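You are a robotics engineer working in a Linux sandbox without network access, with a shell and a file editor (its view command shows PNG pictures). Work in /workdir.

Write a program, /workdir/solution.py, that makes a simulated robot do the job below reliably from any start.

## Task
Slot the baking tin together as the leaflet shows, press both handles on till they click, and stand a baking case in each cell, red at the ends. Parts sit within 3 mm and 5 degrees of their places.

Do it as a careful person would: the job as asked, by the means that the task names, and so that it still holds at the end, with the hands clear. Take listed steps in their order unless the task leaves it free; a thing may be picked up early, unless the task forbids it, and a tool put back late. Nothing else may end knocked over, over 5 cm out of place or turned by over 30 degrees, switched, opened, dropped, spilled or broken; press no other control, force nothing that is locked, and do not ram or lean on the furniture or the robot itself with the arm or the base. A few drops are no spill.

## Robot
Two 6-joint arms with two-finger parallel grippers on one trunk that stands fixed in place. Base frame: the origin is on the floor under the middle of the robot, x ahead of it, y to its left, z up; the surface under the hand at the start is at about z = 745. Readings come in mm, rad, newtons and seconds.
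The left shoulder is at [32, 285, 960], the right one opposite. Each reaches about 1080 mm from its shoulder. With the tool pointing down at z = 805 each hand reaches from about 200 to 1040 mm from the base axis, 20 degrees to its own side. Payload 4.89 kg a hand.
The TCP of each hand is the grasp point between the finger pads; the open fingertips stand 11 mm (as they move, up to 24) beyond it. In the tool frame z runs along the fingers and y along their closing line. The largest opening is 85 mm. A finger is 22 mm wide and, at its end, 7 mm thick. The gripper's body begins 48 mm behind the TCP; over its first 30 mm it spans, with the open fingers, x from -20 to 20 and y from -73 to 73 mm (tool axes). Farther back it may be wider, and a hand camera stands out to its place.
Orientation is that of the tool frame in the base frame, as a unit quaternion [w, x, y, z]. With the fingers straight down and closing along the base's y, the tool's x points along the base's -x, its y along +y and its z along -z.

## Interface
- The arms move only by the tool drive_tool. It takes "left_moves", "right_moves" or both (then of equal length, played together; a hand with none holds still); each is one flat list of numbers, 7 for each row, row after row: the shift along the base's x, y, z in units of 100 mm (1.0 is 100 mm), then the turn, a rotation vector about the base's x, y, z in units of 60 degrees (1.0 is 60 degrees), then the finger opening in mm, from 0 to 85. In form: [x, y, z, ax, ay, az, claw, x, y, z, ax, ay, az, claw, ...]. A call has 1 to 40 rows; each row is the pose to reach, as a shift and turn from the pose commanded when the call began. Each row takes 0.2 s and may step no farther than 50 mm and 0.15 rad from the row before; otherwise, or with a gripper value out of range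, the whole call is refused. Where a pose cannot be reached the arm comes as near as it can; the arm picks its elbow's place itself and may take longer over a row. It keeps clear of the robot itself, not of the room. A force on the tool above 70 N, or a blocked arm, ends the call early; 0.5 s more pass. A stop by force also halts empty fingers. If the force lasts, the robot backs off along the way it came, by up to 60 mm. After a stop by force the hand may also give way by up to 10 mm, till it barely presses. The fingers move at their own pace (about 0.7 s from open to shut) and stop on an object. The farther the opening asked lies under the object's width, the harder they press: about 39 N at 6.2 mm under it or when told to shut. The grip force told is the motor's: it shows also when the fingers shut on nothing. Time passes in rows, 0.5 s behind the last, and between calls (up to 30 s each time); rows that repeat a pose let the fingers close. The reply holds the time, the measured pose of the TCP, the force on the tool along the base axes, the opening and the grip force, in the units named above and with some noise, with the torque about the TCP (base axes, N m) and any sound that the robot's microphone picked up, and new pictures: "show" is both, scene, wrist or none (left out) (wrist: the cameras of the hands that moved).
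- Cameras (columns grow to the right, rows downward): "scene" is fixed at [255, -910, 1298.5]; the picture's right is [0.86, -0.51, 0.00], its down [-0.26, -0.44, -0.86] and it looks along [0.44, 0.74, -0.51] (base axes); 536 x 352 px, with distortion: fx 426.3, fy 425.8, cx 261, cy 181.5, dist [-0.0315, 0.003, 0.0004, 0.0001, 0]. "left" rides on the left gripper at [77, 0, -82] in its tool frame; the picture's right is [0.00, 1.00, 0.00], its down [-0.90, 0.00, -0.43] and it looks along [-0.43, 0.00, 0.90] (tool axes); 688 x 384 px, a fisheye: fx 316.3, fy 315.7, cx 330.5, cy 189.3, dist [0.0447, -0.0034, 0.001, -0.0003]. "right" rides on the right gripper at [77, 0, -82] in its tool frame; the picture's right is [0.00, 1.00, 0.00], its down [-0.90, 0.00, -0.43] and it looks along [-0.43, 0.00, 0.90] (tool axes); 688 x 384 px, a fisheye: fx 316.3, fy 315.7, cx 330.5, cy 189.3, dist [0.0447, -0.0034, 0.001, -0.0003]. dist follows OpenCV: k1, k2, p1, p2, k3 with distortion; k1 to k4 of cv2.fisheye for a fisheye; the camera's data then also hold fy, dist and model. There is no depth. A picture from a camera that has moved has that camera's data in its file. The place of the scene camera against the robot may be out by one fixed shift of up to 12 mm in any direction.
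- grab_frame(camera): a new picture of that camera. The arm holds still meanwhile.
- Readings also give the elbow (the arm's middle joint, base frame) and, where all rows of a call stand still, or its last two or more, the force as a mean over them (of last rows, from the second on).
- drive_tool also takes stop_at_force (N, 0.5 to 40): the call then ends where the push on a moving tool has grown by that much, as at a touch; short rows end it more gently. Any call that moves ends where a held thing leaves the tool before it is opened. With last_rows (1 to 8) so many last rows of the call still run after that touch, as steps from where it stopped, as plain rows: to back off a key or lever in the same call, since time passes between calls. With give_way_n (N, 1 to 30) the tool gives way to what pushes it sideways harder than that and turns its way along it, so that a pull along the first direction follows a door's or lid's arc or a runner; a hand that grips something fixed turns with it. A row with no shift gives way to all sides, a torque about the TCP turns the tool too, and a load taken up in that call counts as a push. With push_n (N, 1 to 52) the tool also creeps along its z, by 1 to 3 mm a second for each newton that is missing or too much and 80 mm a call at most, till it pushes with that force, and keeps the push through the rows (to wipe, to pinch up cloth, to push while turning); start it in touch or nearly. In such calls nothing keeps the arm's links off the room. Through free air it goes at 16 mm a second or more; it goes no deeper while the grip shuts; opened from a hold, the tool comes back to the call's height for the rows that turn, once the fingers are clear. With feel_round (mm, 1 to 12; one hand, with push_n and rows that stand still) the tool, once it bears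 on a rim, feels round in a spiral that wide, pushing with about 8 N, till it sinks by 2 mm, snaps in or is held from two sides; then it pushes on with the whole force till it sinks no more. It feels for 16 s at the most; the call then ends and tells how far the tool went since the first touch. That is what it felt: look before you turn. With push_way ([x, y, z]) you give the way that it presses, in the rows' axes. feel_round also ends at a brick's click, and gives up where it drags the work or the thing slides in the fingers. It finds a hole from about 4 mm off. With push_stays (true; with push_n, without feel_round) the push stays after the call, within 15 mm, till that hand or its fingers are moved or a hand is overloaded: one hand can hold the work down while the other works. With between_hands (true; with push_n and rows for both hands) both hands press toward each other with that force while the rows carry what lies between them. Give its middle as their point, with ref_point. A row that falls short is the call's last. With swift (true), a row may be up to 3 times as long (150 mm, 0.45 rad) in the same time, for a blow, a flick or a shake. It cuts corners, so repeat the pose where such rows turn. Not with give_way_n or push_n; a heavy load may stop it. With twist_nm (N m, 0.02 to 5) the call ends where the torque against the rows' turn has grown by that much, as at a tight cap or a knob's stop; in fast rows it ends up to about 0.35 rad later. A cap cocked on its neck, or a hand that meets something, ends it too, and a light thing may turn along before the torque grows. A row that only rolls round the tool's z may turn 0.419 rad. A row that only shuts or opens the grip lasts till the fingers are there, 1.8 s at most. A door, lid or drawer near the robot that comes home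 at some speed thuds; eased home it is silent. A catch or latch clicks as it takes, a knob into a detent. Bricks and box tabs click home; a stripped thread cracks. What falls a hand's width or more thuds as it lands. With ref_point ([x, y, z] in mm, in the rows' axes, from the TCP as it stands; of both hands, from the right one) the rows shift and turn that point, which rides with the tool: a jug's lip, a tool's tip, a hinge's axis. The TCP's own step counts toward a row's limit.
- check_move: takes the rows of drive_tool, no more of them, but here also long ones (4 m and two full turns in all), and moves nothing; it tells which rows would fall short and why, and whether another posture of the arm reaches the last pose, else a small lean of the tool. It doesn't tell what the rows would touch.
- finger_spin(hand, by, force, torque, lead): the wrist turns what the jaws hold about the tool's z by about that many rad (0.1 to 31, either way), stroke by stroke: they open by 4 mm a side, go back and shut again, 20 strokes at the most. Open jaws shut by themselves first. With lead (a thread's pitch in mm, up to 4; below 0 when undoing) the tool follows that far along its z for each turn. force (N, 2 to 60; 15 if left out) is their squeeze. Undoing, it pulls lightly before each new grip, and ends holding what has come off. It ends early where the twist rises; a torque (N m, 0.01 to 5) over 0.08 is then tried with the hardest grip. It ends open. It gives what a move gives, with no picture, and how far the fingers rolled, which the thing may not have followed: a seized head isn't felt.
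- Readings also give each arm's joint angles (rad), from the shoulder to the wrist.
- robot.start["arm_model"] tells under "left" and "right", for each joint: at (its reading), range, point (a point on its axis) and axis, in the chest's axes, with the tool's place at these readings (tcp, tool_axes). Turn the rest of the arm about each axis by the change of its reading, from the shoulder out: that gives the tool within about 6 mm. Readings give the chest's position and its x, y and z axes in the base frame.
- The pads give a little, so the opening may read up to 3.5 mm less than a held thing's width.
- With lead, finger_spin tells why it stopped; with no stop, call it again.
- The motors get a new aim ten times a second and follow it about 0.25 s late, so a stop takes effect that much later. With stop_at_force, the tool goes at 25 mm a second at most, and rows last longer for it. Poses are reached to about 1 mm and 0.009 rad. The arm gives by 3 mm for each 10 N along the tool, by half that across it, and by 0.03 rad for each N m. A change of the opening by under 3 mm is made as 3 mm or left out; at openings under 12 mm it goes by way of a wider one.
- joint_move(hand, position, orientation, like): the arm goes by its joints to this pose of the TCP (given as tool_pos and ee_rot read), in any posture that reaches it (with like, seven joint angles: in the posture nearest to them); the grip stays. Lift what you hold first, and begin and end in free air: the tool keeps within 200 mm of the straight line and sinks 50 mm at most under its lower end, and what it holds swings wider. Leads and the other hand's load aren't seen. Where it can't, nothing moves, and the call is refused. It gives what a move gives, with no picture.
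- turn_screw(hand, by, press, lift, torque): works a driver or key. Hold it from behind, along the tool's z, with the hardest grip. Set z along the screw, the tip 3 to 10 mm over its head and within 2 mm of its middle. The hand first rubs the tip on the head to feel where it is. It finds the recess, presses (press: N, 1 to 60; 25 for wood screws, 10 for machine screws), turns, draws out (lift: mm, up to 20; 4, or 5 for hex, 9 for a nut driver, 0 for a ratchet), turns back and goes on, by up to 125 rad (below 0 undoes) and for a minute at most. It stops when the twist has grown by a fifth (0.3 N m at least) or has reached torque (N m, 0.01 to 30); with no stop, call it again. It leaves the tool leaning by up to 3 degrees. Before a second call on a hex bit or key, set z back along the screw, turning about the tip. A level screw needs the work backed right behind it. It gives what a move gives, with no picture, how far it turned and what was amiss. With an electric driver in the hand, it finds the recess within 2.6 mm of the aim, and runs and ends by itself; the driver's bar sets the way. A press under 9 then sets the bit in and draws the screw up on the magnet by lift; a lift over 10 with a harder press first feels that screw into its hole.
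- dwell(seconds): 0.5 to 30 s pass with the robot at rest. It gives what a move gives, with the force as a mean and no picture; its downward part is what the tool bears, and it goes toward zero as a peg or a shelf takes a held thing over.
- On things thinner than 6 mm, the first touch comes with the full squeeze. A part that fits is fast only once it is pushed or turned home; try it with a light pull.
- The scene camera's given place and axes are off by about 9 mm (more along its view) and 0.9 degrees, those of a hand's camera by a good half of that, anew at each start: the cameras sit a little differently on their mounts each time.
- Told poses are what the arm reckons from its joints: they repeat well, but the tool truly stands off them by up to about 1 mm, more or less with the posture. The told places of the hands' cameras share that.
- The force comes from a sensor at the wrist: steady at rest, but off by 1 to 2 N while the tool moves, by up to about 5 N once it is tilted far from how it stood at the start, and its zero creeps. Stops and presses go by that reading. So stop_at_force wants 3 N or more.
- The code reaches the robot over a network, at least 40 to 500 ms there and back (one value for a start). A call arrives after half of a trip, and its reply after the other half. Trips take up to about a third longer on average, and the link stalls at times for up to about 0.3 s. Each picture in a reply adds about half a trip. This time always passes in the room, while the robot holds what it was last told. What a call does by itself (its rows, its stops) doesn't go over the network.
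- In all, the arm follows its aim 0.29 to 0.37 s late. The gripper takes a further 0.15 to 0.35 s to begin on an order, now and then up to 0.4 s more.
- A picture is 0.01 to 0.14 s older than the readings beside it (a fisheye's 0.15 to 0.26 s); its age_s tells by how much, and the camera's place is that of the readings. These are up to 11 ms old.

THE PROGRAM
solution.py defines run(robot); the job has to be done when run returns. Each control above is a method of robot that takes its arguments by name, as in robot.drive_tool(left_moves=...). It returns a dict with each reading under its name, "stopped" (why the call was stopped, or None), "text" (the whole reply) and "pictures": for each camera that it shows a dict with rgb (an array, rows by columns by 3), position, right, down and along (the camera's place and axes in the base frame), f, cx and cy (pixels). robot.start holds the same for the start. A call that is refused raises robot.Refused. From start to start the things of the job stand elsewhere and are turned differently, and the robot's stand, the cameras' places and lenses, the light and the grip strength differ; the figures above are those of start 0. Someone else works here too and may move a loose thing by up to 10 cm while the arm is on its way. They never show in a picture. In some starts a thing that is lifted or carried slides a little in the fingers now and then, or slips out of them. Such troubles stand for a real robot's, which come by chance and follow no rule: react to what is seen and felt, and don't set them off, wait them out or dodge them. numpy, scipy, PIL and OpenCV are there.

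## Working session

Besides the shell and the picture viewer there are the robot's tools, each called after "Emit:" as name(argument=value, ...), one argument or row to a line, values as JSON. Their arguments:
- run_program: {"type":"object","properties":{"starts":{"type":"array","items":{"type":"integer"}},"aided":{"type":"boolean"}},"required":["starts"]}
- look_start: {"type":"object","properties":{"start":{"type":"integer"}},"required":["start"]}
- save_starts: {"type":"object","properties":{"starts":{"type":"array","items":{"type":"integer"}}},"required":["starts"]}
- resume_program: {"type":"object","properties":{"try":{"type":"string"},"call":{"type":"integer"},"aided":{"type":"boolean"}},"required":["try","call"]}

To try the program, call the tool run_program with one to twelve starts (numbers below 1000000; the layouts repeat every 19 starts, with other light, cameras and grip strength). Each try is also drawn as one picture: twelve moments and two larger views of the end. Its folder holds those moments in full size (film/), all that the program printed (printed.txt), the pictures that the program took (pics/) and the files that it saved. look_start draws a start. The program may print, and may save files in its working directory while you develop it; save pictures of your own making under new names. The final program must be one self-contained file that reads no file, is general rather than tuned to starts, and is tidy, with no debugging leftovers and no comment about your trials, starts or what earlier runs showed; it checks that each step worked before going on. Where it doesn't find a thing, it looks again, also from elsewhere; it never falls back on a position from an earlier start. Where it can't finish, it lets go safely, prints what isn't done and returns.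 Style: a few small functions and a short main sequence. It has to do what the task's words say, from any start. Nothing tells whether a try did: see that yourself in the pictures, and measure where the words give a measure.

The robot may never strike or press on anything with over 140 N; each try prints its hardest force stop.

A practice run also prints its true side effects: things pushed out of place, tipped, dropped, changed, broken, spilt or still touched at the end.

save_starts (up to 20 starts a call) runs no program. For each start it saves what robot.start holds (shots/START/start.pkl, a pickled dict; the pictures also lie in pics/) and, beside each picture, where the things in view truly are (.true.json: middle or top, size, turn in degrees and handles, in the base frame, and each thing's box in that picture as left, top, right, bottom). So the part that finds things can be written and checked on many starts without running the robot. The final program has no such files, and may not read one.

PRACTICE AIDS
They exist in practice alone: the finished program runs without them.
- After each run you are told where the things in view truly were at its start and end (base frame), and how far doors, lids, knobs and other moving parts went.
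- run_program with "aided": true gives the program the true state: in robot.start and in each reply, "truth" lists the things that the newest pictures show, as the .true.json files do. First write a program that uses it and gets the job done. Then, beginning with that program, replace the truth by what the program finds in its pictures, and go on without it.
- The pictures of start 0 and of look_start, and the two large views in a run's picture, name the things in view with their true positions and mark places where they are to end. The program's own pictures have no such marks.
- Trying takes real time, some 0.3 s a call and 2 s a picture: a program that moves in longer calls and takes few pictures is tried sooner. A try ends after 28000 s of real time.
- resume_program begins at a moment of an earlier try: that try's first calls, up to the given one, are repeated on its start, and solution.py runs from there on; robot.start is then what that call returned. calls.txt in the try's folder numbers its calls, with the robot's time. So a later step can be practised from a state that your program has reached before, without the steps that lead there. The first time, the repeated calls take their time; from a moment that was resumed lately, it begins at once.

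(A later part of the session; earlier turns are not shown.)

```bash
cd /workdir; cat src/d_hands.py src/e_bench.py
```

```text
# ---------------------------------------------------------------- the hands

DOWN = turn("y", 180)
OPEN = 85.0
CLEAR = 88.0    # nothing that is worked with stands this high over the table


def pointing(yaw=0.0, tilt=0.0):
    """The tool's orientation: fingers down, tipped away from the camera's side by tilt, turned by yaw."""
    return turn("z", yaw) @ turn("y", -tilt) @ DOWN


def swing_of(tool):
    """The rotation vector that tips the fingers from straight down to the tool's direction."""
    axis = np.cross((0, 0, -1), tool[:3, 2])
    return axis / (norm(axis) + 1e-12) * np.arctan2(norm(axis), -tool[2, 2])


def yaw_of(tool):
    """How far the tool is turned from having its camera on the robot's side."""
    return heading(nudged(tool, np.r_[0, 0, 0, -swing_of(tool)]) @ DOWN)


class Hand:
    """One arm with its gripper and camera. Both hands share one dict of the latest readings."""

    def __init__(self, robot, side, readings):
        self.robot, self.side, self.readings = robot, side, readings
        self.sign, self.claw, self.white = 1 if side == "left" else -1, OPEN, (-0.04, 0.0)
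        picture = robot.start["pictures"][side]
        told = shift(*picture["position"])
        told[:3, :3] = Rotation.from_matrix(np.c_[picture["right"], picture["down"], picture["along"]]).as_matrix()
        self.aim, self.camera = self.pose, inv(self.pose) @ told
        self.shoulder = carry(shift(*readings["chest position"]), robot.start["arm_model"][side]["point"][1])
        self.load = self.held = None    # the part in the fingers and its pose there
        self.source = None    # the tool's pose at which that part was taken, if it is held from its side
        self.sounds = ""

    @property
    def pose(self):
        pose = shift(*self.readings[self.side + "_tool_pos"])
        pose[:3, :3] = Rotation.from_quat(np.roll(self.readings[self.side + "_ee_rot"], -1)).as_matrix()
        return pose

    @property
    def gap(self):
        return self.readings[self.side + "_finger_gap"]

    @property
    def holding(self):
        return self.gap > self.claw + 1.3 and self.readings[self.side + "_gripper_force"] > 2

    def path(self, start, end, pace):
        """Evenly spaced poses up to end that turn the wrist the way round that its joint allows."""
        ends = []
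        for tool in (start, end):
            x, y = tool[:2, 3] - self.shoulder[:2]
            ahead = np.degrees(np.arctan2(y, x))
            ends.append(np.r_[tool[:3, 3], swing_of(tool), np.radians(ahead + (yaw_of(tool) - ahead + 180) % 360 - 180)])
        change = ends[1] - ends[0]
        count = int(max(norm(change[:3]) / pace, (norm(change[3:6]) + abs(change[6])) / min(0.14, pace / 150))) + 1
        return [nudged(pointing(np.degrees(row[6])), row[:6]) for row in np.linspace(*ends, count + 1)[1:]]

    def drive(self, poses, **options):
        """Play the poses as rows and keep track of the pose commanded; gives the reason for a stop, if any."""
        for first in range(0, len(poses), 40):
            part = poses[first:first + 40]
            steps = [step_between(self.aim, pose) / np.repeat((100, np.pi / 3), 3) for pose in part]
            options[self.side + "_moves"] = [float(value) for step in steps for value in (*step, self.claw)]
            reply = self.robot.drive_tool(**options)
            self.readings.update(reply)
            self.sounds += reply.get("heard") or ""
            stopped, miss = reply["stopped"], step_between(part[-1], self.pose)
            arrived = not stopped and "out of reach" not in reply["text"]
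            self.aim = nudged(part[-1], miss / 5 * (norm(miss[:3]) < 2)) if arrived else self.pose
            if self.load and not self.holding:
                lost, self.load = self.load, None
                raise Trouble(f"the {lost.name} slipped out of the fingers", self.pose @ self.held)
            if stopped:
                return stopped
        return None

    def go(self, *targets, pace=45.0):
        """Move through free air and come to rest."""
        poses = [self.aim]
        for target in targets:
            poses += self.path(poses[-1], target, pace)
        stopped = self.drive(poses[1:] + poses[-1:] * 2)
        if stopped:
            raise Trouble(stopped)

    def travel(self, target, height):
        """Go up to at least that height, across and down to the target."""
        ends = [self.aim.copy(), target.copy()]
        for end in ends:
            end[2, 3] = max(end[2, 3], height)
        self.go(*ends, target, pace=30.0 if self.load else 45.0)

    def arrive(self, target, height):
        self.travel(target, height)
        miss = step_between(target, self.pose)
        if norm(miss[:3]) > 2.5 or norm(miss[3:]) > 0.03:
            raise Trouble(f"the {self.side} hand cannot reach {target[:3, 3].round()}")

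    def feel(self, target, force, pace=2.0):
        """Creep towards the target until the tool meets that force; gives the distance left."""
        self.drive(self.path(self.aim, target, pace), stop_at_force=force)
        return norm(step_between(self.pose, target)[:3])

    def grip(self, claw):
        self.claw, self.load = claw, None
        self.drive([self.aim] * 3)

    def screens(self):
        """What the hand's load hides from the camera."""
        return [(self.pose @ self.held, self.load.boxes)] if self.load else []

    def picture(self):
        picture = self.robot.grab_frame(camera=self.side)["pictures"][self.side]
        return View(picture, self.pose, self.camera, self.gap, self.white)

    def look(self, point, distance, yaw, tilt, height):
        """A picture with the point in its middle, or as near to that as the arm reaches."""
        tool = pointing(yaw, tilt)
        lens = tool @ self.camera
        self.travel(shift(*(point - lens[:3, 3] - distance * lens[:3, 2])) @ tool, height)
        return self.picture()

    def look_round(self, point):
        """Pictures of the point from four sides."""
        self.claw = OPEN
        return [self.look(point, *angle, 0) for angle in ((310, 0, 15), (290, 80, -5), (330, 0, -25), (290, -80, -5))]

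    def withdraw(self, height):
        """Draw the tool back along its fingers and then up, until it is at that height."""
        if self.aim[2, 3] < height - 1:
            back = self.aim @ shift(z=-min(30, height - self.aim[2, 3]))
            self.go(back, shift(z=height - back[2, 3]) @ back, pace=10)

    def park(self):
        home = shift(480, 520 * self.sign, 1040) @ DOWN
        if norm(step_between(home, self.pose)) > 5:
            self.go(self.aim @ shift(z=-60), pace=15)
            self.travel(home, 1000)
# ---------------------------------------------------------------- what stands where

def facing(yaw, period=180):
    """The equivalent heading nearest to straight ahead."""
    return (yaw + period / 2) % period - period / 2


def overview(hand):
    """Pictures of this hand's half of the table."""
    hand.claw, tool, views = OPEN, pointing(-90 * hand.sign, -20), []
    for x, y in ((650, 500), (520, 380), (660, 250), (520, 120), (660, -20)):
        hand.travel(shift(*((x, y * hand.sign, 1150) - (tool @ hand.camera)[:3, 3])) @ tool, 1040)
        views.append(hand.picture())
    return views


def calibrate(hand):
    """Find how the camera sits on the tool, from the fingers and from views round the tin's base; gives the base's pose."""
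    for attempt in range(3):
        found = find(overview(hand), BASE, [np.eye(4)], [TABLE], 6)
        if not found or found[0][1] < 0.42:
            continue
        base, camera = found[0][0], hand.camera
        views = hand.look_round(carry(base, (0, 0, 13)))
        poses = [fit([view], BASE, [upright(base)], UPRIGHT)[0] for view in views]
        seeds = [shift(*offset) for offset in grid(*[range(-12, 13, 4)] * 3)]
        for _ in range(2):
            fingers, _ = fit([View(v.picture, np.eye(4), camera, None, v.white) for v in views], FINGERS, seeds, FREE)
            poses = [refine([view], BASE, pose, FREE)[0] for view, pose in zip(views, poses)]
            camera, base, miss = fitted_camera(views, poses, inv(camera) @ fingers)
            views = [View(v.picture, v.tool, camera, v.gap, v.white) for v in views]
            poses, seeds = [base] * len(views), [np.eye(4)]
        shares = [refine([view], BASE, base, FLAT)[1] for view in views]
        note("calibrated", hand.side, ps(base), miss, np.array(shares))
        if miss < 0.5 and min(shares) > 0.4:
            tints = np.concatenate([sample(np.dstack((*v.tints(), v.clear)), v.project(carry(base, BASE.body))) for v in views])
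            hand.camera, hand.white = camera, hand.white + np.median(tints[(tints[:, 2] < 5.45) & (tints[:, 3] > 0.9), :2], 0)
            return base
    raise Trouble("the tin's base was not found")


def seeds_at(model, pose):
    """Poses from which to start fitting a part that was seen roughly there."""
    if model in PLATES:
        return [pose @ shift(x) for x in (-8, 0, 8)]
    axes = pose[:2, :3] if model in CASES else pose[:2, :1]
    x, y = axes[:, norm(axes, axis=0).argmax()]
    spot = shift(*middle(model, pose)) @ turn("z", np.degrees(np.arctan2(y, x)))
    tips = [turn("x", angle) @ shift(*-model.boxes[0].mean(0)) for angle in (0, 22, 88)]
    offsets = grid((-7, 0, 7), (-7, 0, 7), (-7, 0, 7))
    return [pose] + [spot @ shift(*offset) @ twin @ tip for offset in offsets for twin in twins(model) for tip in tips]


def overlap(one, other):
    """Whether two sightings, each (model, pose), take up the same room."""
    return any((abs(carry(inv(a[1]), middle(*b)) - a[0].boxes[0].mean(0)) < np.ptp(a[0].boxes[0], axis=0) / 2 + 7).all()
               for a, b in ((one, other), (other, one)))


class Bench:
    """The hands, the tin as built so far, and where loose parts were seen."""

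    def __init__(self, robot):
        readings = dict(robot.start)
        self.hands = [Hand(robot, side, readings) for side in ("left", "right")]
        self.busy, self.pose = self.hands[0], shift(z=TABLE)
        self.built = {}    # the steps that are done
        self.loose = []    # sightings of parts, each (model, pose)
        self.trail = []    # the poses in which a part that got away was last known
        self.tried = []    # the tool's poses at the grasps of the present step
        self.shelf = None    # a place on the rack or the board that a part was taken from

    def set_up(self):
        first, second = (calibrate(self.use(hand)) for hand in self.hands)
        self.pose = shift(z=(first[2, 3] - second[2, 3]) / 2) @ second

    @property
    def table(self):
        return self.pose[2, 3]

    @property
    def tin(self):
        return reduce(lambda model, step: joined(model, *step), self.built.values(), BASE)

    def other(self, hand):
        return self.hands[hand is self.hands[0]]

    def use(self, hand):
        self.other(hand).park()
        self.busy = hand
        return hand

    def hand_for(self, part, place):
        """The hand on the part's side, unless the other reaches the part and its place much more easily."""
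        def stretch(hand):
            far = [norm(pose[:2, 3] - hand.shoulder[:2]) for pose in (part, self.pose @ place)]
            return far[0] + 10 * max(max(far) - 830, 0)
        return self.use(min(self.hands, key=stretch))

    def height(self, hand):
        """The TCP's height at which the hand and its load pass over everything."""
        points = carry(hand.held, hand.load.edges[:, 0]) if hand.load else np.zeros((1, 3))
        return self.table + CLEAR + max(24, points[:, 2].max(), -(points @ hand.aim[2, :3]).min())

    def survey(self, wanted):
        """Look over the whole table for the wanted kind of part and for those that stand round it."""
        views = [view for hand in self.hands for view in overview(self.use(hand))]
        found, self.loose = [], []
        for model in PLATES[PLATES.index(wanted):] if wanted in PLATES else (HANDLE, *CASES):
            rests, lifts = [np.eye(4), turn("x", 86 if model in CASES else 90)], np.array([BOARD, 0])
            ways = 1 if model in PLATES else 2
            bonus = 0.1 * (model in (LONG_WALL, LONG_DIVIDER))    # a short plate also fits on a piece of a long one
            found += [(share + bonus, model, pose)
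                      for pose, share in find(views, model, rests[:ways], self.table + lifts[:ways], 20) if share > 0.42]
        for share, model, pose in sorted(found, key=lambda item: -item[0]):
            inside = (abs(carry(inv(self.pose), middle(model, pose))[:2]) < (140, 82)).all()
            if not inside and not any(overlap((model, pose), seen) for seen in self.loose):
                self.loose.append((model, pose))
                note("  seen", model.name, ps(pose), share)

    def close_views(self, hand, model, pose):
        """A picture from either side of a part."""
        hand.claw = OPEN
        yaw = 0 if model in CASES else facing(heading(pose))
        spot = shift(*middle(model, pose)) @ turn("z", yaw)
        return [hand.look(carry(spot, (0, y, 0)), 235, yaw, 0, self.height(hand)) for y in (-45, 45)]

    def inspect(self, hand, model, pose):
        """Look closely at a sighting and its neighbours; gives the true poses of the parts of that kind."""
        views = self.close_views(hand, model, pose)
        close = [seen for seen in self.loose if seen[1] is pose
                 or model not in PLATES and norm(middle(*seen) - middle(model, pose)) < 100]
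        self.loose = [seen for seen in self.loose if not any(seen is other for other in close)]
        found = []
        for kind, rough in close:
            exact, share = loose_fit(views, kind, seeds_at(kind, rough))
            note("  close", kind.name, ps(exact), share)
            if share > 0.5 and not any(overlap((kind, exact), seen) for seen in found):
                found.append((kind, exact))
        self.loose = found + [seen for seen in self.loose if not any(overlap(seen, other) for other in found)]
        return [exact for kind, exact in found if kind is model]

    def retrace(self, hand, model):
        """Look from all sides where a part got away; gives its pose in a list, which is empty if it is not seen."""
        point = np.r_[middle(model, self.trail[-1])[:2], self.table]
        views, tin = hand.look_round(point + (0, 0, 20)), self.tin
        screens = [(self.pose, tin.boxes)]
        views = [view.without(tin, self.pose) for view in views]
        pose, share = max((loose_fit(views, model, [pose], screens) for pose in self.trail), key=lambda item: item[1])
        note("  trail", ps(pose), share)
        found = [pose] if share > 0.55 else [pose for pose, _ in find_fallen(views, model, point, screens)]
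        return [pose for pose in found
                if not any(norm(middle(*seen) - middle(model, pose)) < 6 for seen in self.loose)][:1]

    def obstacles(self, pose):
        """Points on everything known, save the part at that pose."""
        things = [seen for seen in self.loose if seen[1] is not pose] + [(self.tin, self.pose)]
        return np.concatenate([carry(at, model.edges[:, 0]) for model, at in things])

    def watch_tin(self, hand, stand):
        """Measure the tin's pose from the tool pose stand (in the tin's frame), following it if it has been moved."""
        tin = self.tin
        for attempt in range(4):
            hand.travel(self.pose @ stand, self.height(hand))
            view, before = hand.picture(), self.pose
            seeds = [before, search([view], tin, [before], FLAT, (3, 1.5, 1))[0]]
            self.pose, share = max((refine([view], tin, seed, FLAT, hand.screens()) for seed in seeds), key=lambda f: f[1])
            note("  tin", ps(self.pose), share)
            if share < 0.45:
                views = [hand.look(before[:3, 3] + (-30, y, 0), 380, 0, 0, self.height(hand)) for y in (-50, 50)]
                steps = grid(range(-120, 121, 8), range(-120, 121, 8), [0], [0], [0], np.radians(range(-60, 61, 4)))
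                self.pose, share = fit(views, tin, nudged(before, steps), FLAT, hand.screens())
                note("  tin sought", ps(self.pose), share)
                self.pose = self.pose if share > 0.4 else before
            elif norm(self.pose[:3, 3] - before[:3, 3]) < 10:
                return
        raise Trouble("the tin was not found")
```

```bash
cd /workdir; cat src/f_task.py; cat tmp/hook_force.py; tail -5 solution.py; cat dev.py
```

```text
# ---------------------------------------------------------------- taking parts

@dataclass
class Grasp:
    tool: np.ndarray    # in the part's frame
    width: float
    opening: float
    from_top: bool
    cost: float = 0.0
    overshoot: float = 0.0    # how much farther the fingers go if they do not meet what the part lies on


def grasp_at(tips, width, margin, *more):
    """The two ways round in which the fingers close with their tips at that pose."""
    return [Grasp(tips @ roll @ shift(z=-fingertip(width)), width, width + margin, *more)
            for roll in (np.eye(4), turn("z", 180))]


def top_offsets(model):
    """Where along a plate the fingers have room when it is put in."""
    return {SHORT_DIVIDER: (-31, 31), SHORT_WALL: (0, -31, 31)}.get(model, (0, -22, 22, -44, 44))


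def top_grasps(model):
    """The ways to hold a part from its top, as it is put in."""
    if model in CASES:
        ways = [(shift(z=CASE_HEIGHT - depth), CASE_WIDTH, margin, cost)
                for depth, margin, cost in ((10.5, 10, 0), (6, 6, 18))]
    elif model is HANDLE:
        ways = [(shift(z=BAR[2] + 0.8), GRIP[1], 10, 0)]
    else:
        ways = [(shift(x, 0, PLATE_HEIGHT - 20), 3.0, 18, abs(x) / 10) for x in top_offsets(model)]
    return [grasp for tips, width, margin, cost in ways for twin in twins(model)
            for grasp in grasp_at(twin @ tips @ DOWN, width, margin, True, cost)]


def side_grasps(model, pose):
    """The ways to take a part that lies at that pose; a plate is pinched by its edges, with the fingers upright."""
    lying = max(twins(model), key=lambda twin: (pose @ twin)[2, 1])
    aside = turn("x", -90) @ DOWN
    if model in CASES:
        return grasp_at(lying @ shift(0, -11, 12) @ aside @ ACROSS, 42.5, 10, False, 20)
    if model is HANDLE:
        return [grasp for x in (-56, 56) for grasp in grasp_at(lying @ shift(x, -4.5, 4) @ aside, BAR[2], 10, False, 20)]
    grasps, end, slope = [], model.boxes[0, 1, 0] - 11, abs(pose[2, 2])
    for x in np.linspace(-end, end, 17) if (pose @ lying)[2, 1] > 0.75 else ():
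        if max(abs(x - offset) for offset in top_offsets(model)) > 49:
            tips = pose @ lying @ shift(x, -0.8, PLATE_HEIGHT / 2) @ aside
            tips = nudged(tips, np.r_[0, 0, -slope * PLATE_HEIGHT / 2, -swing_of(tips)])
            width = PLATE_HEIGHT * np.sqrt(1 - slope ** 2) + 3 * slope
            grasps += grasp_at(inv(pose) @ tips, width, 7, False, 20 + 60 * slope + abs(x) / 5, 6)
    return grasps


def hand_boxes(gap):
    """Blocks that cover the fingers, the gripper's body and the camera."""
    return np.concatenate([gripper_boxes(gap), [[(-40, -40, -240), (40, 40, -78)], [(0, -25, -120), (105, 25, -65)]]])


def room(tool, gap, points):
    """How far the hand keeps from the nearest of the points."""
    boxes = hand_boxes(gap)
    return (abs(carry(inv(tool), points)[:, None] - boxes.mean(1)) - np.ptp(boxes, axis=1) / 2).max(2).min()


def awkwardness(pose, grasp, points, tried=()):
    """Low for a new grasp from above with the camera towards the robot and room round the fingers."""
    tool = pose @ grasp.tool
    tilt, yaw = np.degrees(norm(swing_of(tool))), abs(yaw_of(tool))
    repeats = sum(norm(tool[:3, 3] - other[:3, 3]) < 10 and abs(tool[:3, 1] @ other[:3, 1]) > 0.9 for other in tried)
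    return (grasp.cost + tilt + yaw / 20 + 3 * max(yaw - 97, 0) + 15 * repeats
            - 6 * min(room(tool, grasp.opening, points), 6))


def close_on(hand, model, pose, grasp):
    """Come down the last of the way by touch and shut the fingers on a part at that pose."""
    left = hand.feel(pose @ grasp.tool @ shift(z=grasp.overshoot), 5, 3) - grasp.overshoot
    if left > 3.5:
        raise Trouble(f"something is in the way of the fingers at the {model.name}", pose)
    hand.grip(grasp.width - 4.5 if model in CASES else 0)
    note("  grip", left, hand.gap, hand.readings[hand.side + "_gripper_force"], hand.readings[hand.side + "_contact_force"])
    if not hand.holding or abs(hand.gap - grasp.width) > 4.5:
        hand.grip(grasp.opening)
        raise Trouble(f"the fingers missed the {model.name}", pose)
    hand.load, hand.held = model, inv(grasp.tool)
    hand.held[[0, 2], 3] = (inv(hand.pose) @ pose)[[0, 2], 3]


def pick(bench, hand, model, pose, grasp):
    """Come over a part, check that it is still there, grip it and lift it."""
    hand.claw = OPEN
    bench.tried.append(pose @ grasp.tool)
    above = pose @ grasp.tool @ shift(z=-40)
    above[2, 3] = max(above[2, 3], bench.height(hand) - 12)
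    hand.arrive(above, bench.height(hand))
    for level in bench.table + np.array([0, SEAT, BOARD]):
        if lean(pose) < 3 and abs(pose[2, 3] - level) < 2:
            pose = shift(z=level - pose[2, 3]) @ upright(pose)
    again, share = refine([hand.picture()], model, pose, FLAT, [(bench.pose, bench.tin.boxes)])
    note("  pick", ps(pose), "again", ps(again), share, "top" if grasp.from_top else "side", grasp.tool[:3, 3], round(yaw_of(above)))
    if share < 0.3:
        bench.loose = []
        raise Trouble(f"the {model.name} is no longer there")
    hand.grip(grasp.opening)
    hand.go(again @ grasp.tool @ shift(z=-40), pace=20)
    close_on(hand, model, again, grasp)
    bench.trail = [again]
    hand.source = None if grasp.from_top else hand.pose
    hand.withdraw(max(bench.height(hand), hand.aim[2, 3] + 30))


def present(bench, giver):
    """Hold out a part that was taken from its side, with its top towards the other hand; gives its pose."""
    model = giver.load
    if model in PLATES:
        pose, mid = giver.pose @ giver.held, shift(z=PLATE_HEIGHT / 2)
        seeds = [pose @ mid @ turn("x", flip + roll) @ inv(mid) for flip in (0, 180) for roll in range(-30, 31, 10)]
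        seen, share = fit([giver.picture()], model, seeds, FREE, (), FINE)
        note("  in hand", step_between(pose @ mid, seen @ mid) * [1, 1, 1, 57, 57, 57], share)
        giver.held = inv(giver.pose) @ seen if share > 0.45 else giver.held
    up, back = giver.held[:3, 2], np.array([0, 0, -1])
    aims = [(0, 0, 1), carry(turn("z", 25 * giver.sign), (0, -giver.sign, 0))]
    station = shift(bench.pose[0, 3] - 40, 100 * giver.sign, bench.table + 165)
    station[:3, :3] = Rotation.align_vectors(aims, [up + back, up - back])[0].as_matrix()
    giver.travel(shift(*station[:3, 3]) @ pointing(yaw_of(station)), bench.height(giver))
    giver.arrive(station, 0)
    return giver.pose @ giver.held


def hand_over(bench, giver):
    """Pass a part that is held from its side to the other hand, which takes it from its top; gives that hand."""
    model, taker, pose = giver.load, bench.other(giver), present(bench, giver)
    points = np.concatenate([grid(*np.linspace(low - 6, high + 6, 8).T) for low, high in hand_boxes(giver.gap)])
    points = carry(giver.pose, points)
    grasp = min(top_grasps(model), key=lambda grasp: awkwardness(pose, grasp, points))
    taker.claw, views = OPEN, []
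    for y in (-30, 30):
        taker.travel(pose @ grasp.tool @ shift(0, y, -85), bench.table + 220)
        views.append(taker.picture())
    seen, share = fit(views, model, [pose], FREE, [(giver.pose, hand_boxes(giver.gap))], (5,) + FINE)
    note("  handover", yaw_of(giver.pose), yaw_of(pose @ grasp.tool), grasp.tool[:3, 3], room(pose @ grasp.tool, grasp.opening, points), step_between(pose, seen) * [1, 1, 1, 57, 57, 57], share)
    pose = seen if share > 0.45 else pose
    taker.claw = grasp.opening
    taker.arrive(pose @ grasp.tool @ shift(z=-45), 0)
    close_on(taker, model, pose, grasp)
    bench.busy, taker.source = taker, None
    giver.grip(giver.gap + 14)
    return bench.use(taker)


def locate(bench, model, place):
    """A hand near to loose parts of this kind, and their poses; a part that got away comes first."""
    for attempt in range(2 if bench.trail else 0):
        hand = bench.hand_for(bench.trail[-1], place)
        if poses := bench.retrace(hand, model):
            return hand, poses
    for attempt in range(3):
        if attempt:
            bench.survey(model)
        while rough := [pose for kind, pose in bench.loose if kind is model]:
            hand = bench.hand_for(rough[0], place)
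            if poses := bench.inspect(hand, model, rough[0]):
                return hand, poses
    raise Trouble(f"no {model.name} was found", bench.pose @ place)


def fetch(bench, model, place):
    """Find a loose part of this kind and take it from its top; gives the hand that holds it."""
    hand, poses = locate(bench, model, place)
    choices = [(awkwardness(pose, grasp, points, bench.tried), pose, grasp)
               for pose in poses for points in [bench.obstacles(pose)] for grasp in top_grasps(model) + side_grasps(model, pose)]
    cost, pose, grasp = min(choices, key=lambda choice: choice[0])
    note("  cost", cost, room(pose @ grasp.tool, grasp.opening, bench.obstacles(pose)))
    if bench.shelf is None or any(seen[1] is pose for seen in bench.loose):
        bench.loose = [seen for seen in bench.loose if seen[1] is not pose]
        bench.shelf = shift(*middle(model, pose)[:2], bench.table + BOARD) @ turn("z", yaw_of(pose @ grasp.tool))
    pick(bench, hand, model, pose, grasp)
    return hand if grasp.from_top else hand_over(bench, hand)


# ---------------------------------------------------------------- putting parts in

def tool_at(hand, pose):
    """The tool's pose that has its load at that pose, with the fingers closing along the pose's y."""
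    def cost(tool):
        return abs(yaw_of(tool)) + 500 * abs((inv(pose) @ tool)[0, 1])
    return min((pose @ twin @ inv(hand.held) for twin in twins(hand.load)), key=cost)


def tilt_in(hand, goal):
    """Enter one end of a wall into its groove, bring it up to the post and swing the other end down."""
    end, dip = hand.load.boxes[0, 1, 0], 11
    pivot, slant = goal @ hand.held @ shift(end, 0, PLATE_HEIGHT), np.degrees(np.arcsin(dip / end))

    def tool(x, z, angle):
        return pivot @ shift(x, 0, z) @ turn("y", angle) @ shift(-end, 0, -dip) @ inv(hand.held)

    hand.arrive(tool(-2.2, dip + 16, slant), hand.aim[2, 3])
    left = hand.feel(tool(-2.2, 0, slant), 5, 2)
    note("  dipped", left, hand.readings[hand.side + "_contact_force"])
    if left > 4:
        raise Trouble(f"the {hand.load.name} does not find its groove")
    hand.go(tool(0.8, 0, slant), tool(0.8, 0, 0), pace=1.5)
    note("  level", hand.readings[hand.side + "_contact_force"], hand.readings[hand.side + "_wrist_torque"])


def slot_in(hand, goal):
    """Lower a plate or a case until it stands."""
    model = hand.load
    if model in (LONG_WALL, SHORT_WALL):
        tilt_in(hand, goal)
    else:
        hand.arrive(shift(z=62 if model in PLATES else 72) @ goal, hand.aim[2, 3])
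    short = hand.feel(shift(z=-4) @ goal, 6 if model in PLATES else 3, 2) - 4
    note("  lowered", short, step_between(goal, hand.pose)[:3], hand.readings[hand.side + "_contact_force"])
    if model in PLATES and 1.5 < short < 30:
        short = hand.feel(shift(z=-8) @ goal, 16, 1) - 8
        note("  pushed", short, step_between(goal, hand.pose)[:3], hand.readings[hand.side + "_contact_force"])
    if short > 13:
        raise Trouble(f"the {model.name} does not go into its place")


def press_on(hand, goal):
    """Set a handle on its pegs and press until it clicks, trying a little to either side if it does not."""
    hand.sounds = ""
    for x, y in ((0, 0), (1.3, 0), (-1.3, 0), (0, 1.3), (0, -1.3)):
        aim = goal @ shift(x, y)
        hand.arrive(shift(z=22) @ aim, goal[2, 3] + 22)
        for force, pace in ((6, 2), (28, 1), (12, 1), (12, 1)):
            hand.feel(shift(z=-20) @ aim, force, pace)
            note("  pressed", step_between(goal, hand.pose)[:3], hand.readings[hand.side + "_contact_force"], hand.sounds)
            if "snap" in hand.sounds:
                return
    raise Trouble("the handle does not click")


def let_go(bench, hand):
    """Take the weight off the fingers, open them and lift the hand clear."""
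    bench.trail = [hand.pose @ hand.held]
    hand.claw, hand.load = hand.gap + (3.6 if hand.gap > 30 else 14), None
    hand.drive([hand.pose] * 4)
    hand.withdraw(bench.height(hand))


def put_in(bench, hand, place):
    """Carry the load over the tin, see exactly where that stands, and put the load at its place."""
    tool = inv(bench.pose) @ tool_at(hand, bench.pose @ place)
    bench.watch_tin(hand, shift(z=bench.height(hand) - bench.table - tool[2, 3]) @ tool @ shift(40))
    (press_on if hand.load is HANDLE else slot_in)(hand, bench.pose @ tool)
    let_go(bench, hand)


def check_seat(bench, model, place):
    """Look whether a plate or a case sits at its place."""
    views, tin = bench.close_views(bench.busy, model, bench.pose @ place), bench.tin
    frame, tin_share = refine(views, tin, bench.pose, FLAT, [(bench.pose @ place, model.boxes)])
    pose, share = fit(views, model, [frame @ place], FLAT if model in CASES else UPRIGHT, [(frame, tin.boxes)], FINE)
    off = step_between(np.eye(4), inv(frame @ place) @ pose)
    note("  seated", off * [1, 1, 1, 57, 57, 57], share, tin_share)
    sits = norm(off[:2]) < 1.9 and abs(off[5]) < 0.06 if model in CASES else abs(off[1]) < 2.5 and off[2] < 2.2
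    if share < 0.42 or not sits:
        raise Trouble(f"the {model.name} does not sit right", pose)


# ---------------------------------------------------------------- the job

def free_hands(bench):
    """Get both hands clear, setting down what is still held."""
    hand, other = bench.busy, bench.other(bench.busy)
    other.park()
    hand.withdraw(bench.height(hand))
    if hand.load:
        target = tool_at(hand, bench.shelf) if hand.source is None else hand.source
        hand.travel(shift(z=60) @ target, bench.height(hand))
        hand.feel(shift(z=-14) @ target, 5, 2)
        let_go(bench, hand)


def install(bench, step):
    """Put a step's part in, or only check it if it is in already, and try again as long as that goes wrong."""
    model, place = STEPS[step]
    is_in = bench.built.pop(step, None)
    for attempt in range(9):
        note(model.name, place[:3, 3], bench.hands[0].readings["time"])
        try:
            free_hands(bench)
            if attempt or not is_in:
                put_in(bench, fetch(bench, model, place), place)
            if model is not HANDLE:
                check_seat(bench, model, place)
            bench.built[step], bench.trail, bench.tried = STEPS[step], [], []
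            return
        except Trouble as trouble:
            print(trouble.args[0])
            note("TROUBLE", trouble.args[0], bench.busy.pose[:3, 3])
            bench.trail = (bench.trail + list(trouble.args[1:]))[-2:]
    raise Trouble(f"the {model.name} could not be put in")


def run(robot):
    bench = Bench(robot)
    try:
        bench.set_up()
        for step in range(len(STEPS)):
            install(bench, step)
        for step in range(len(STEPS)):
            if STEPS[step][0] in CASES:
                install(bench, step)
    except (Trouble, robot.Refused) as trouble:
        print(trouble.args[0])
    for hand in bench.hands:
        with suppress(Trouble, robot.Refused):
            free_hands(bench)
            hand.park()
    missing = [model.name for step, (model, _) in enumerate(STEPS) if step not in bench.built]
    print("Not done: " + ", ".join(missing) if missing else "The tin is assembled and filled.")

# ---- DEV: practise recovery by opening the fingers somewhere along a carry
_watch = Bench.watch_tin
_DROP = {}
def _watch_tin(self, hand, stand):
    if not _DROP:
        _DROP['rng'] = np.random.default_rng(int(abs(hand.robot.start['right_tool_pos'][0] * 10 + hand.robot.start['pictures']['left']['f'] * 1000)) + SALT)
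        _DROP['steps'] = set(PICK(_DROP['rng']))
        note('FORCED STEPS', sorted(_DROP['steps']))
    step = len(self.built)
    if step in _DROP['steps']:
        _DROP['steps'].discard(step)
        rows = hand.path(hand.aim, self.pose @ stand, 30)
        cut = int(_DROP['rng'].uniform(0.05, 1.25) * len(rows))
        rows = (rows + rows[-1:] * 12)[:cut + 3]
        vals = [float(v) for i, p in enumerate(rows) for v in (*(step_between(hand.aim, p) / np.repeat((100, np.pi / 3), 3)), hand.claw if i < cut else hand.gap + 8)]
        hand.readings.update(hand.robot.drive_tool(**{hand.side + '_moves': vals[:280]}))
        hand.aim, hand.load = hand.pose, None
        raise Trouble('FORCED drop', hand.pose @ hand.held)
    _watch(self, hand, stand)
Bench.watch_tin = _watch_tin
        raise Trouble('FORCED drop', hand.pose @ hand.held)
    _watch(self, hand, stand)
Bench.watch_tin = _watch_tin
SALT = 1
def PICK(rng): return rng.choice(18, 3, replace=False) if rng.random() < 0.6 else []
import pickle,glob,json,time,sys
sys.path.insert(0,"/workdir")
for _f in sorted(glob.glob('/workdir/src/[a-c]_*.py')): exec(compile(open(_f).read(),_f,'exec'))
from montage import montage
np.set_printoptions(precision=2,suppress=True,linewidth=160)
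def mountof(v): return nudged(np.eye(4),v)
def toolpose(r,h):
    T=shift(*r[h+'_tool_pos']); q=r[h+'_ee_rot']; T[:3,:3]=Rotation.from_quat([*q[1:],q[0]]).as_matrix(); return T
CAM=shift(77,0,-82); CAM[:3,:3]=Rotation.from_matrix(np.c_[[0,1,0],[-.903,0,-.43],[-.43,0,.903]]).as_matrix()
def fileview(path,mount=np.eye(4),gap=85,white=(-.04,0)):
    p=json.load(open(path[:-4]+'.json')); p['rgb']=cv2.imread(path)[:,:,::-1].copy()
    T=shift(*p['position']); T[:3,:3]=Rotation.from_matrix(np.c_[p['right'],p['down'],p['along']]).as_matrix()
    return View(p,T@inv(CAM),CAM@mount,gap,white)
def draw(view,items,scale=2,crop=None,g=.7):
    im=(255*(view.picture['rgb'][:,:,::-1]/255.)**g*(0.75+.25*view.clear[...,None])).astype(np.uint8)
    im=cv2.resize(im,None,fx=scale,fy=scale,interpolation=cv2.INTER_CUBIC); allp=[]
    for k,(m,pose) in enumerate(items):
        eye=carry(inv(pose),view.pose[:3,3]); e=m.edges
        e=e[in_sight(e,eye[None])[0]]; e=e[e[:,6].any(1)|~hidden(eye,e[:,0],m.boxes)]
        uv=(view.project(carry(pose,e[:,0]))+.5)*scale-.5; allp.append(uv)
        for u,v in uv: cv2.circle(im,(int(u*16),int(v*16)),10,[(0,255,0),(255,0,255),(255,255,0),(0,128,255)][k%4],-1,cv2.LINE_8,4)
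    if crop:
        c=np.concatenate(allp); c=((c.min(0)+c.max(0))/2).astype(int); w,h=crop
        x=np.clip(c[0]-w//2,0,im.shape[1]-w);y=np.clip(c[1]-h//2,0,im.shape[0]-h); im=im[y:y+h,x:x+w]
    return im
def ps(p): return '(%.2f %.2f %.2f | yaw %.2f lean %.2f)'%(*p[:3,3],heading(p),lean(p))
M0={'right':mountof([-1.32,3.69,0.23,-0.0061,0.0021,-0.0068]),'left':mountof([1.04,3.22,5.30,-0.0098,0.0078,0.0045])}
def truth(s):
    T={}
    for c in ['scene','left','right']:
        for t in json.load(open(f'/workdir/shots/{s%19}/pics/000_{c}.true.json'))['things']: T[(t['name'],tuple(t['centre']))]=t
    return list(T.values())
def toldpose(p):
    T=shift(*p['position']); T[:3,:3]=Rotation.from_matrix(np.c_[p['right'],p['down'],p['along']]).as_matrix(); return T
def logviews(log,tag,h,cam=None,white=(-.04,0)):
    return [View(P[h],toolpose(r,h),CAM if cam is None else cam,r[h+'_finger_gap'],white) for t,P,r in log if t==tag and h in P]
def readlog(d): return pickle.load(open(f'/workdir/runs/{d}/log.pkl','rb'))
def pics(L):
    "list of (call index, side, picture, last reading)"
    out=[]; last=L[0][2]
    for i,(n,kw,r) in enumerate(L):
        if 'left_tool_pos' in r: last=r
        if i: out+=[(i,h,p,last) for h,p in (r.get('pictures') or {}).items()]
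    return out
def surveyed(s,h):
    d=pickle.load(open(f'/workdir/runs/007_start{s}/survey.pkl','rb'))[h]
    return [View(p,t,d['camera'],g,d['white']) for p,t,g in d['views']], shift(z=.9)@d['base']
SURVEYS=[0,1,2,3,5,6,8,10,11,13,14,15]
```

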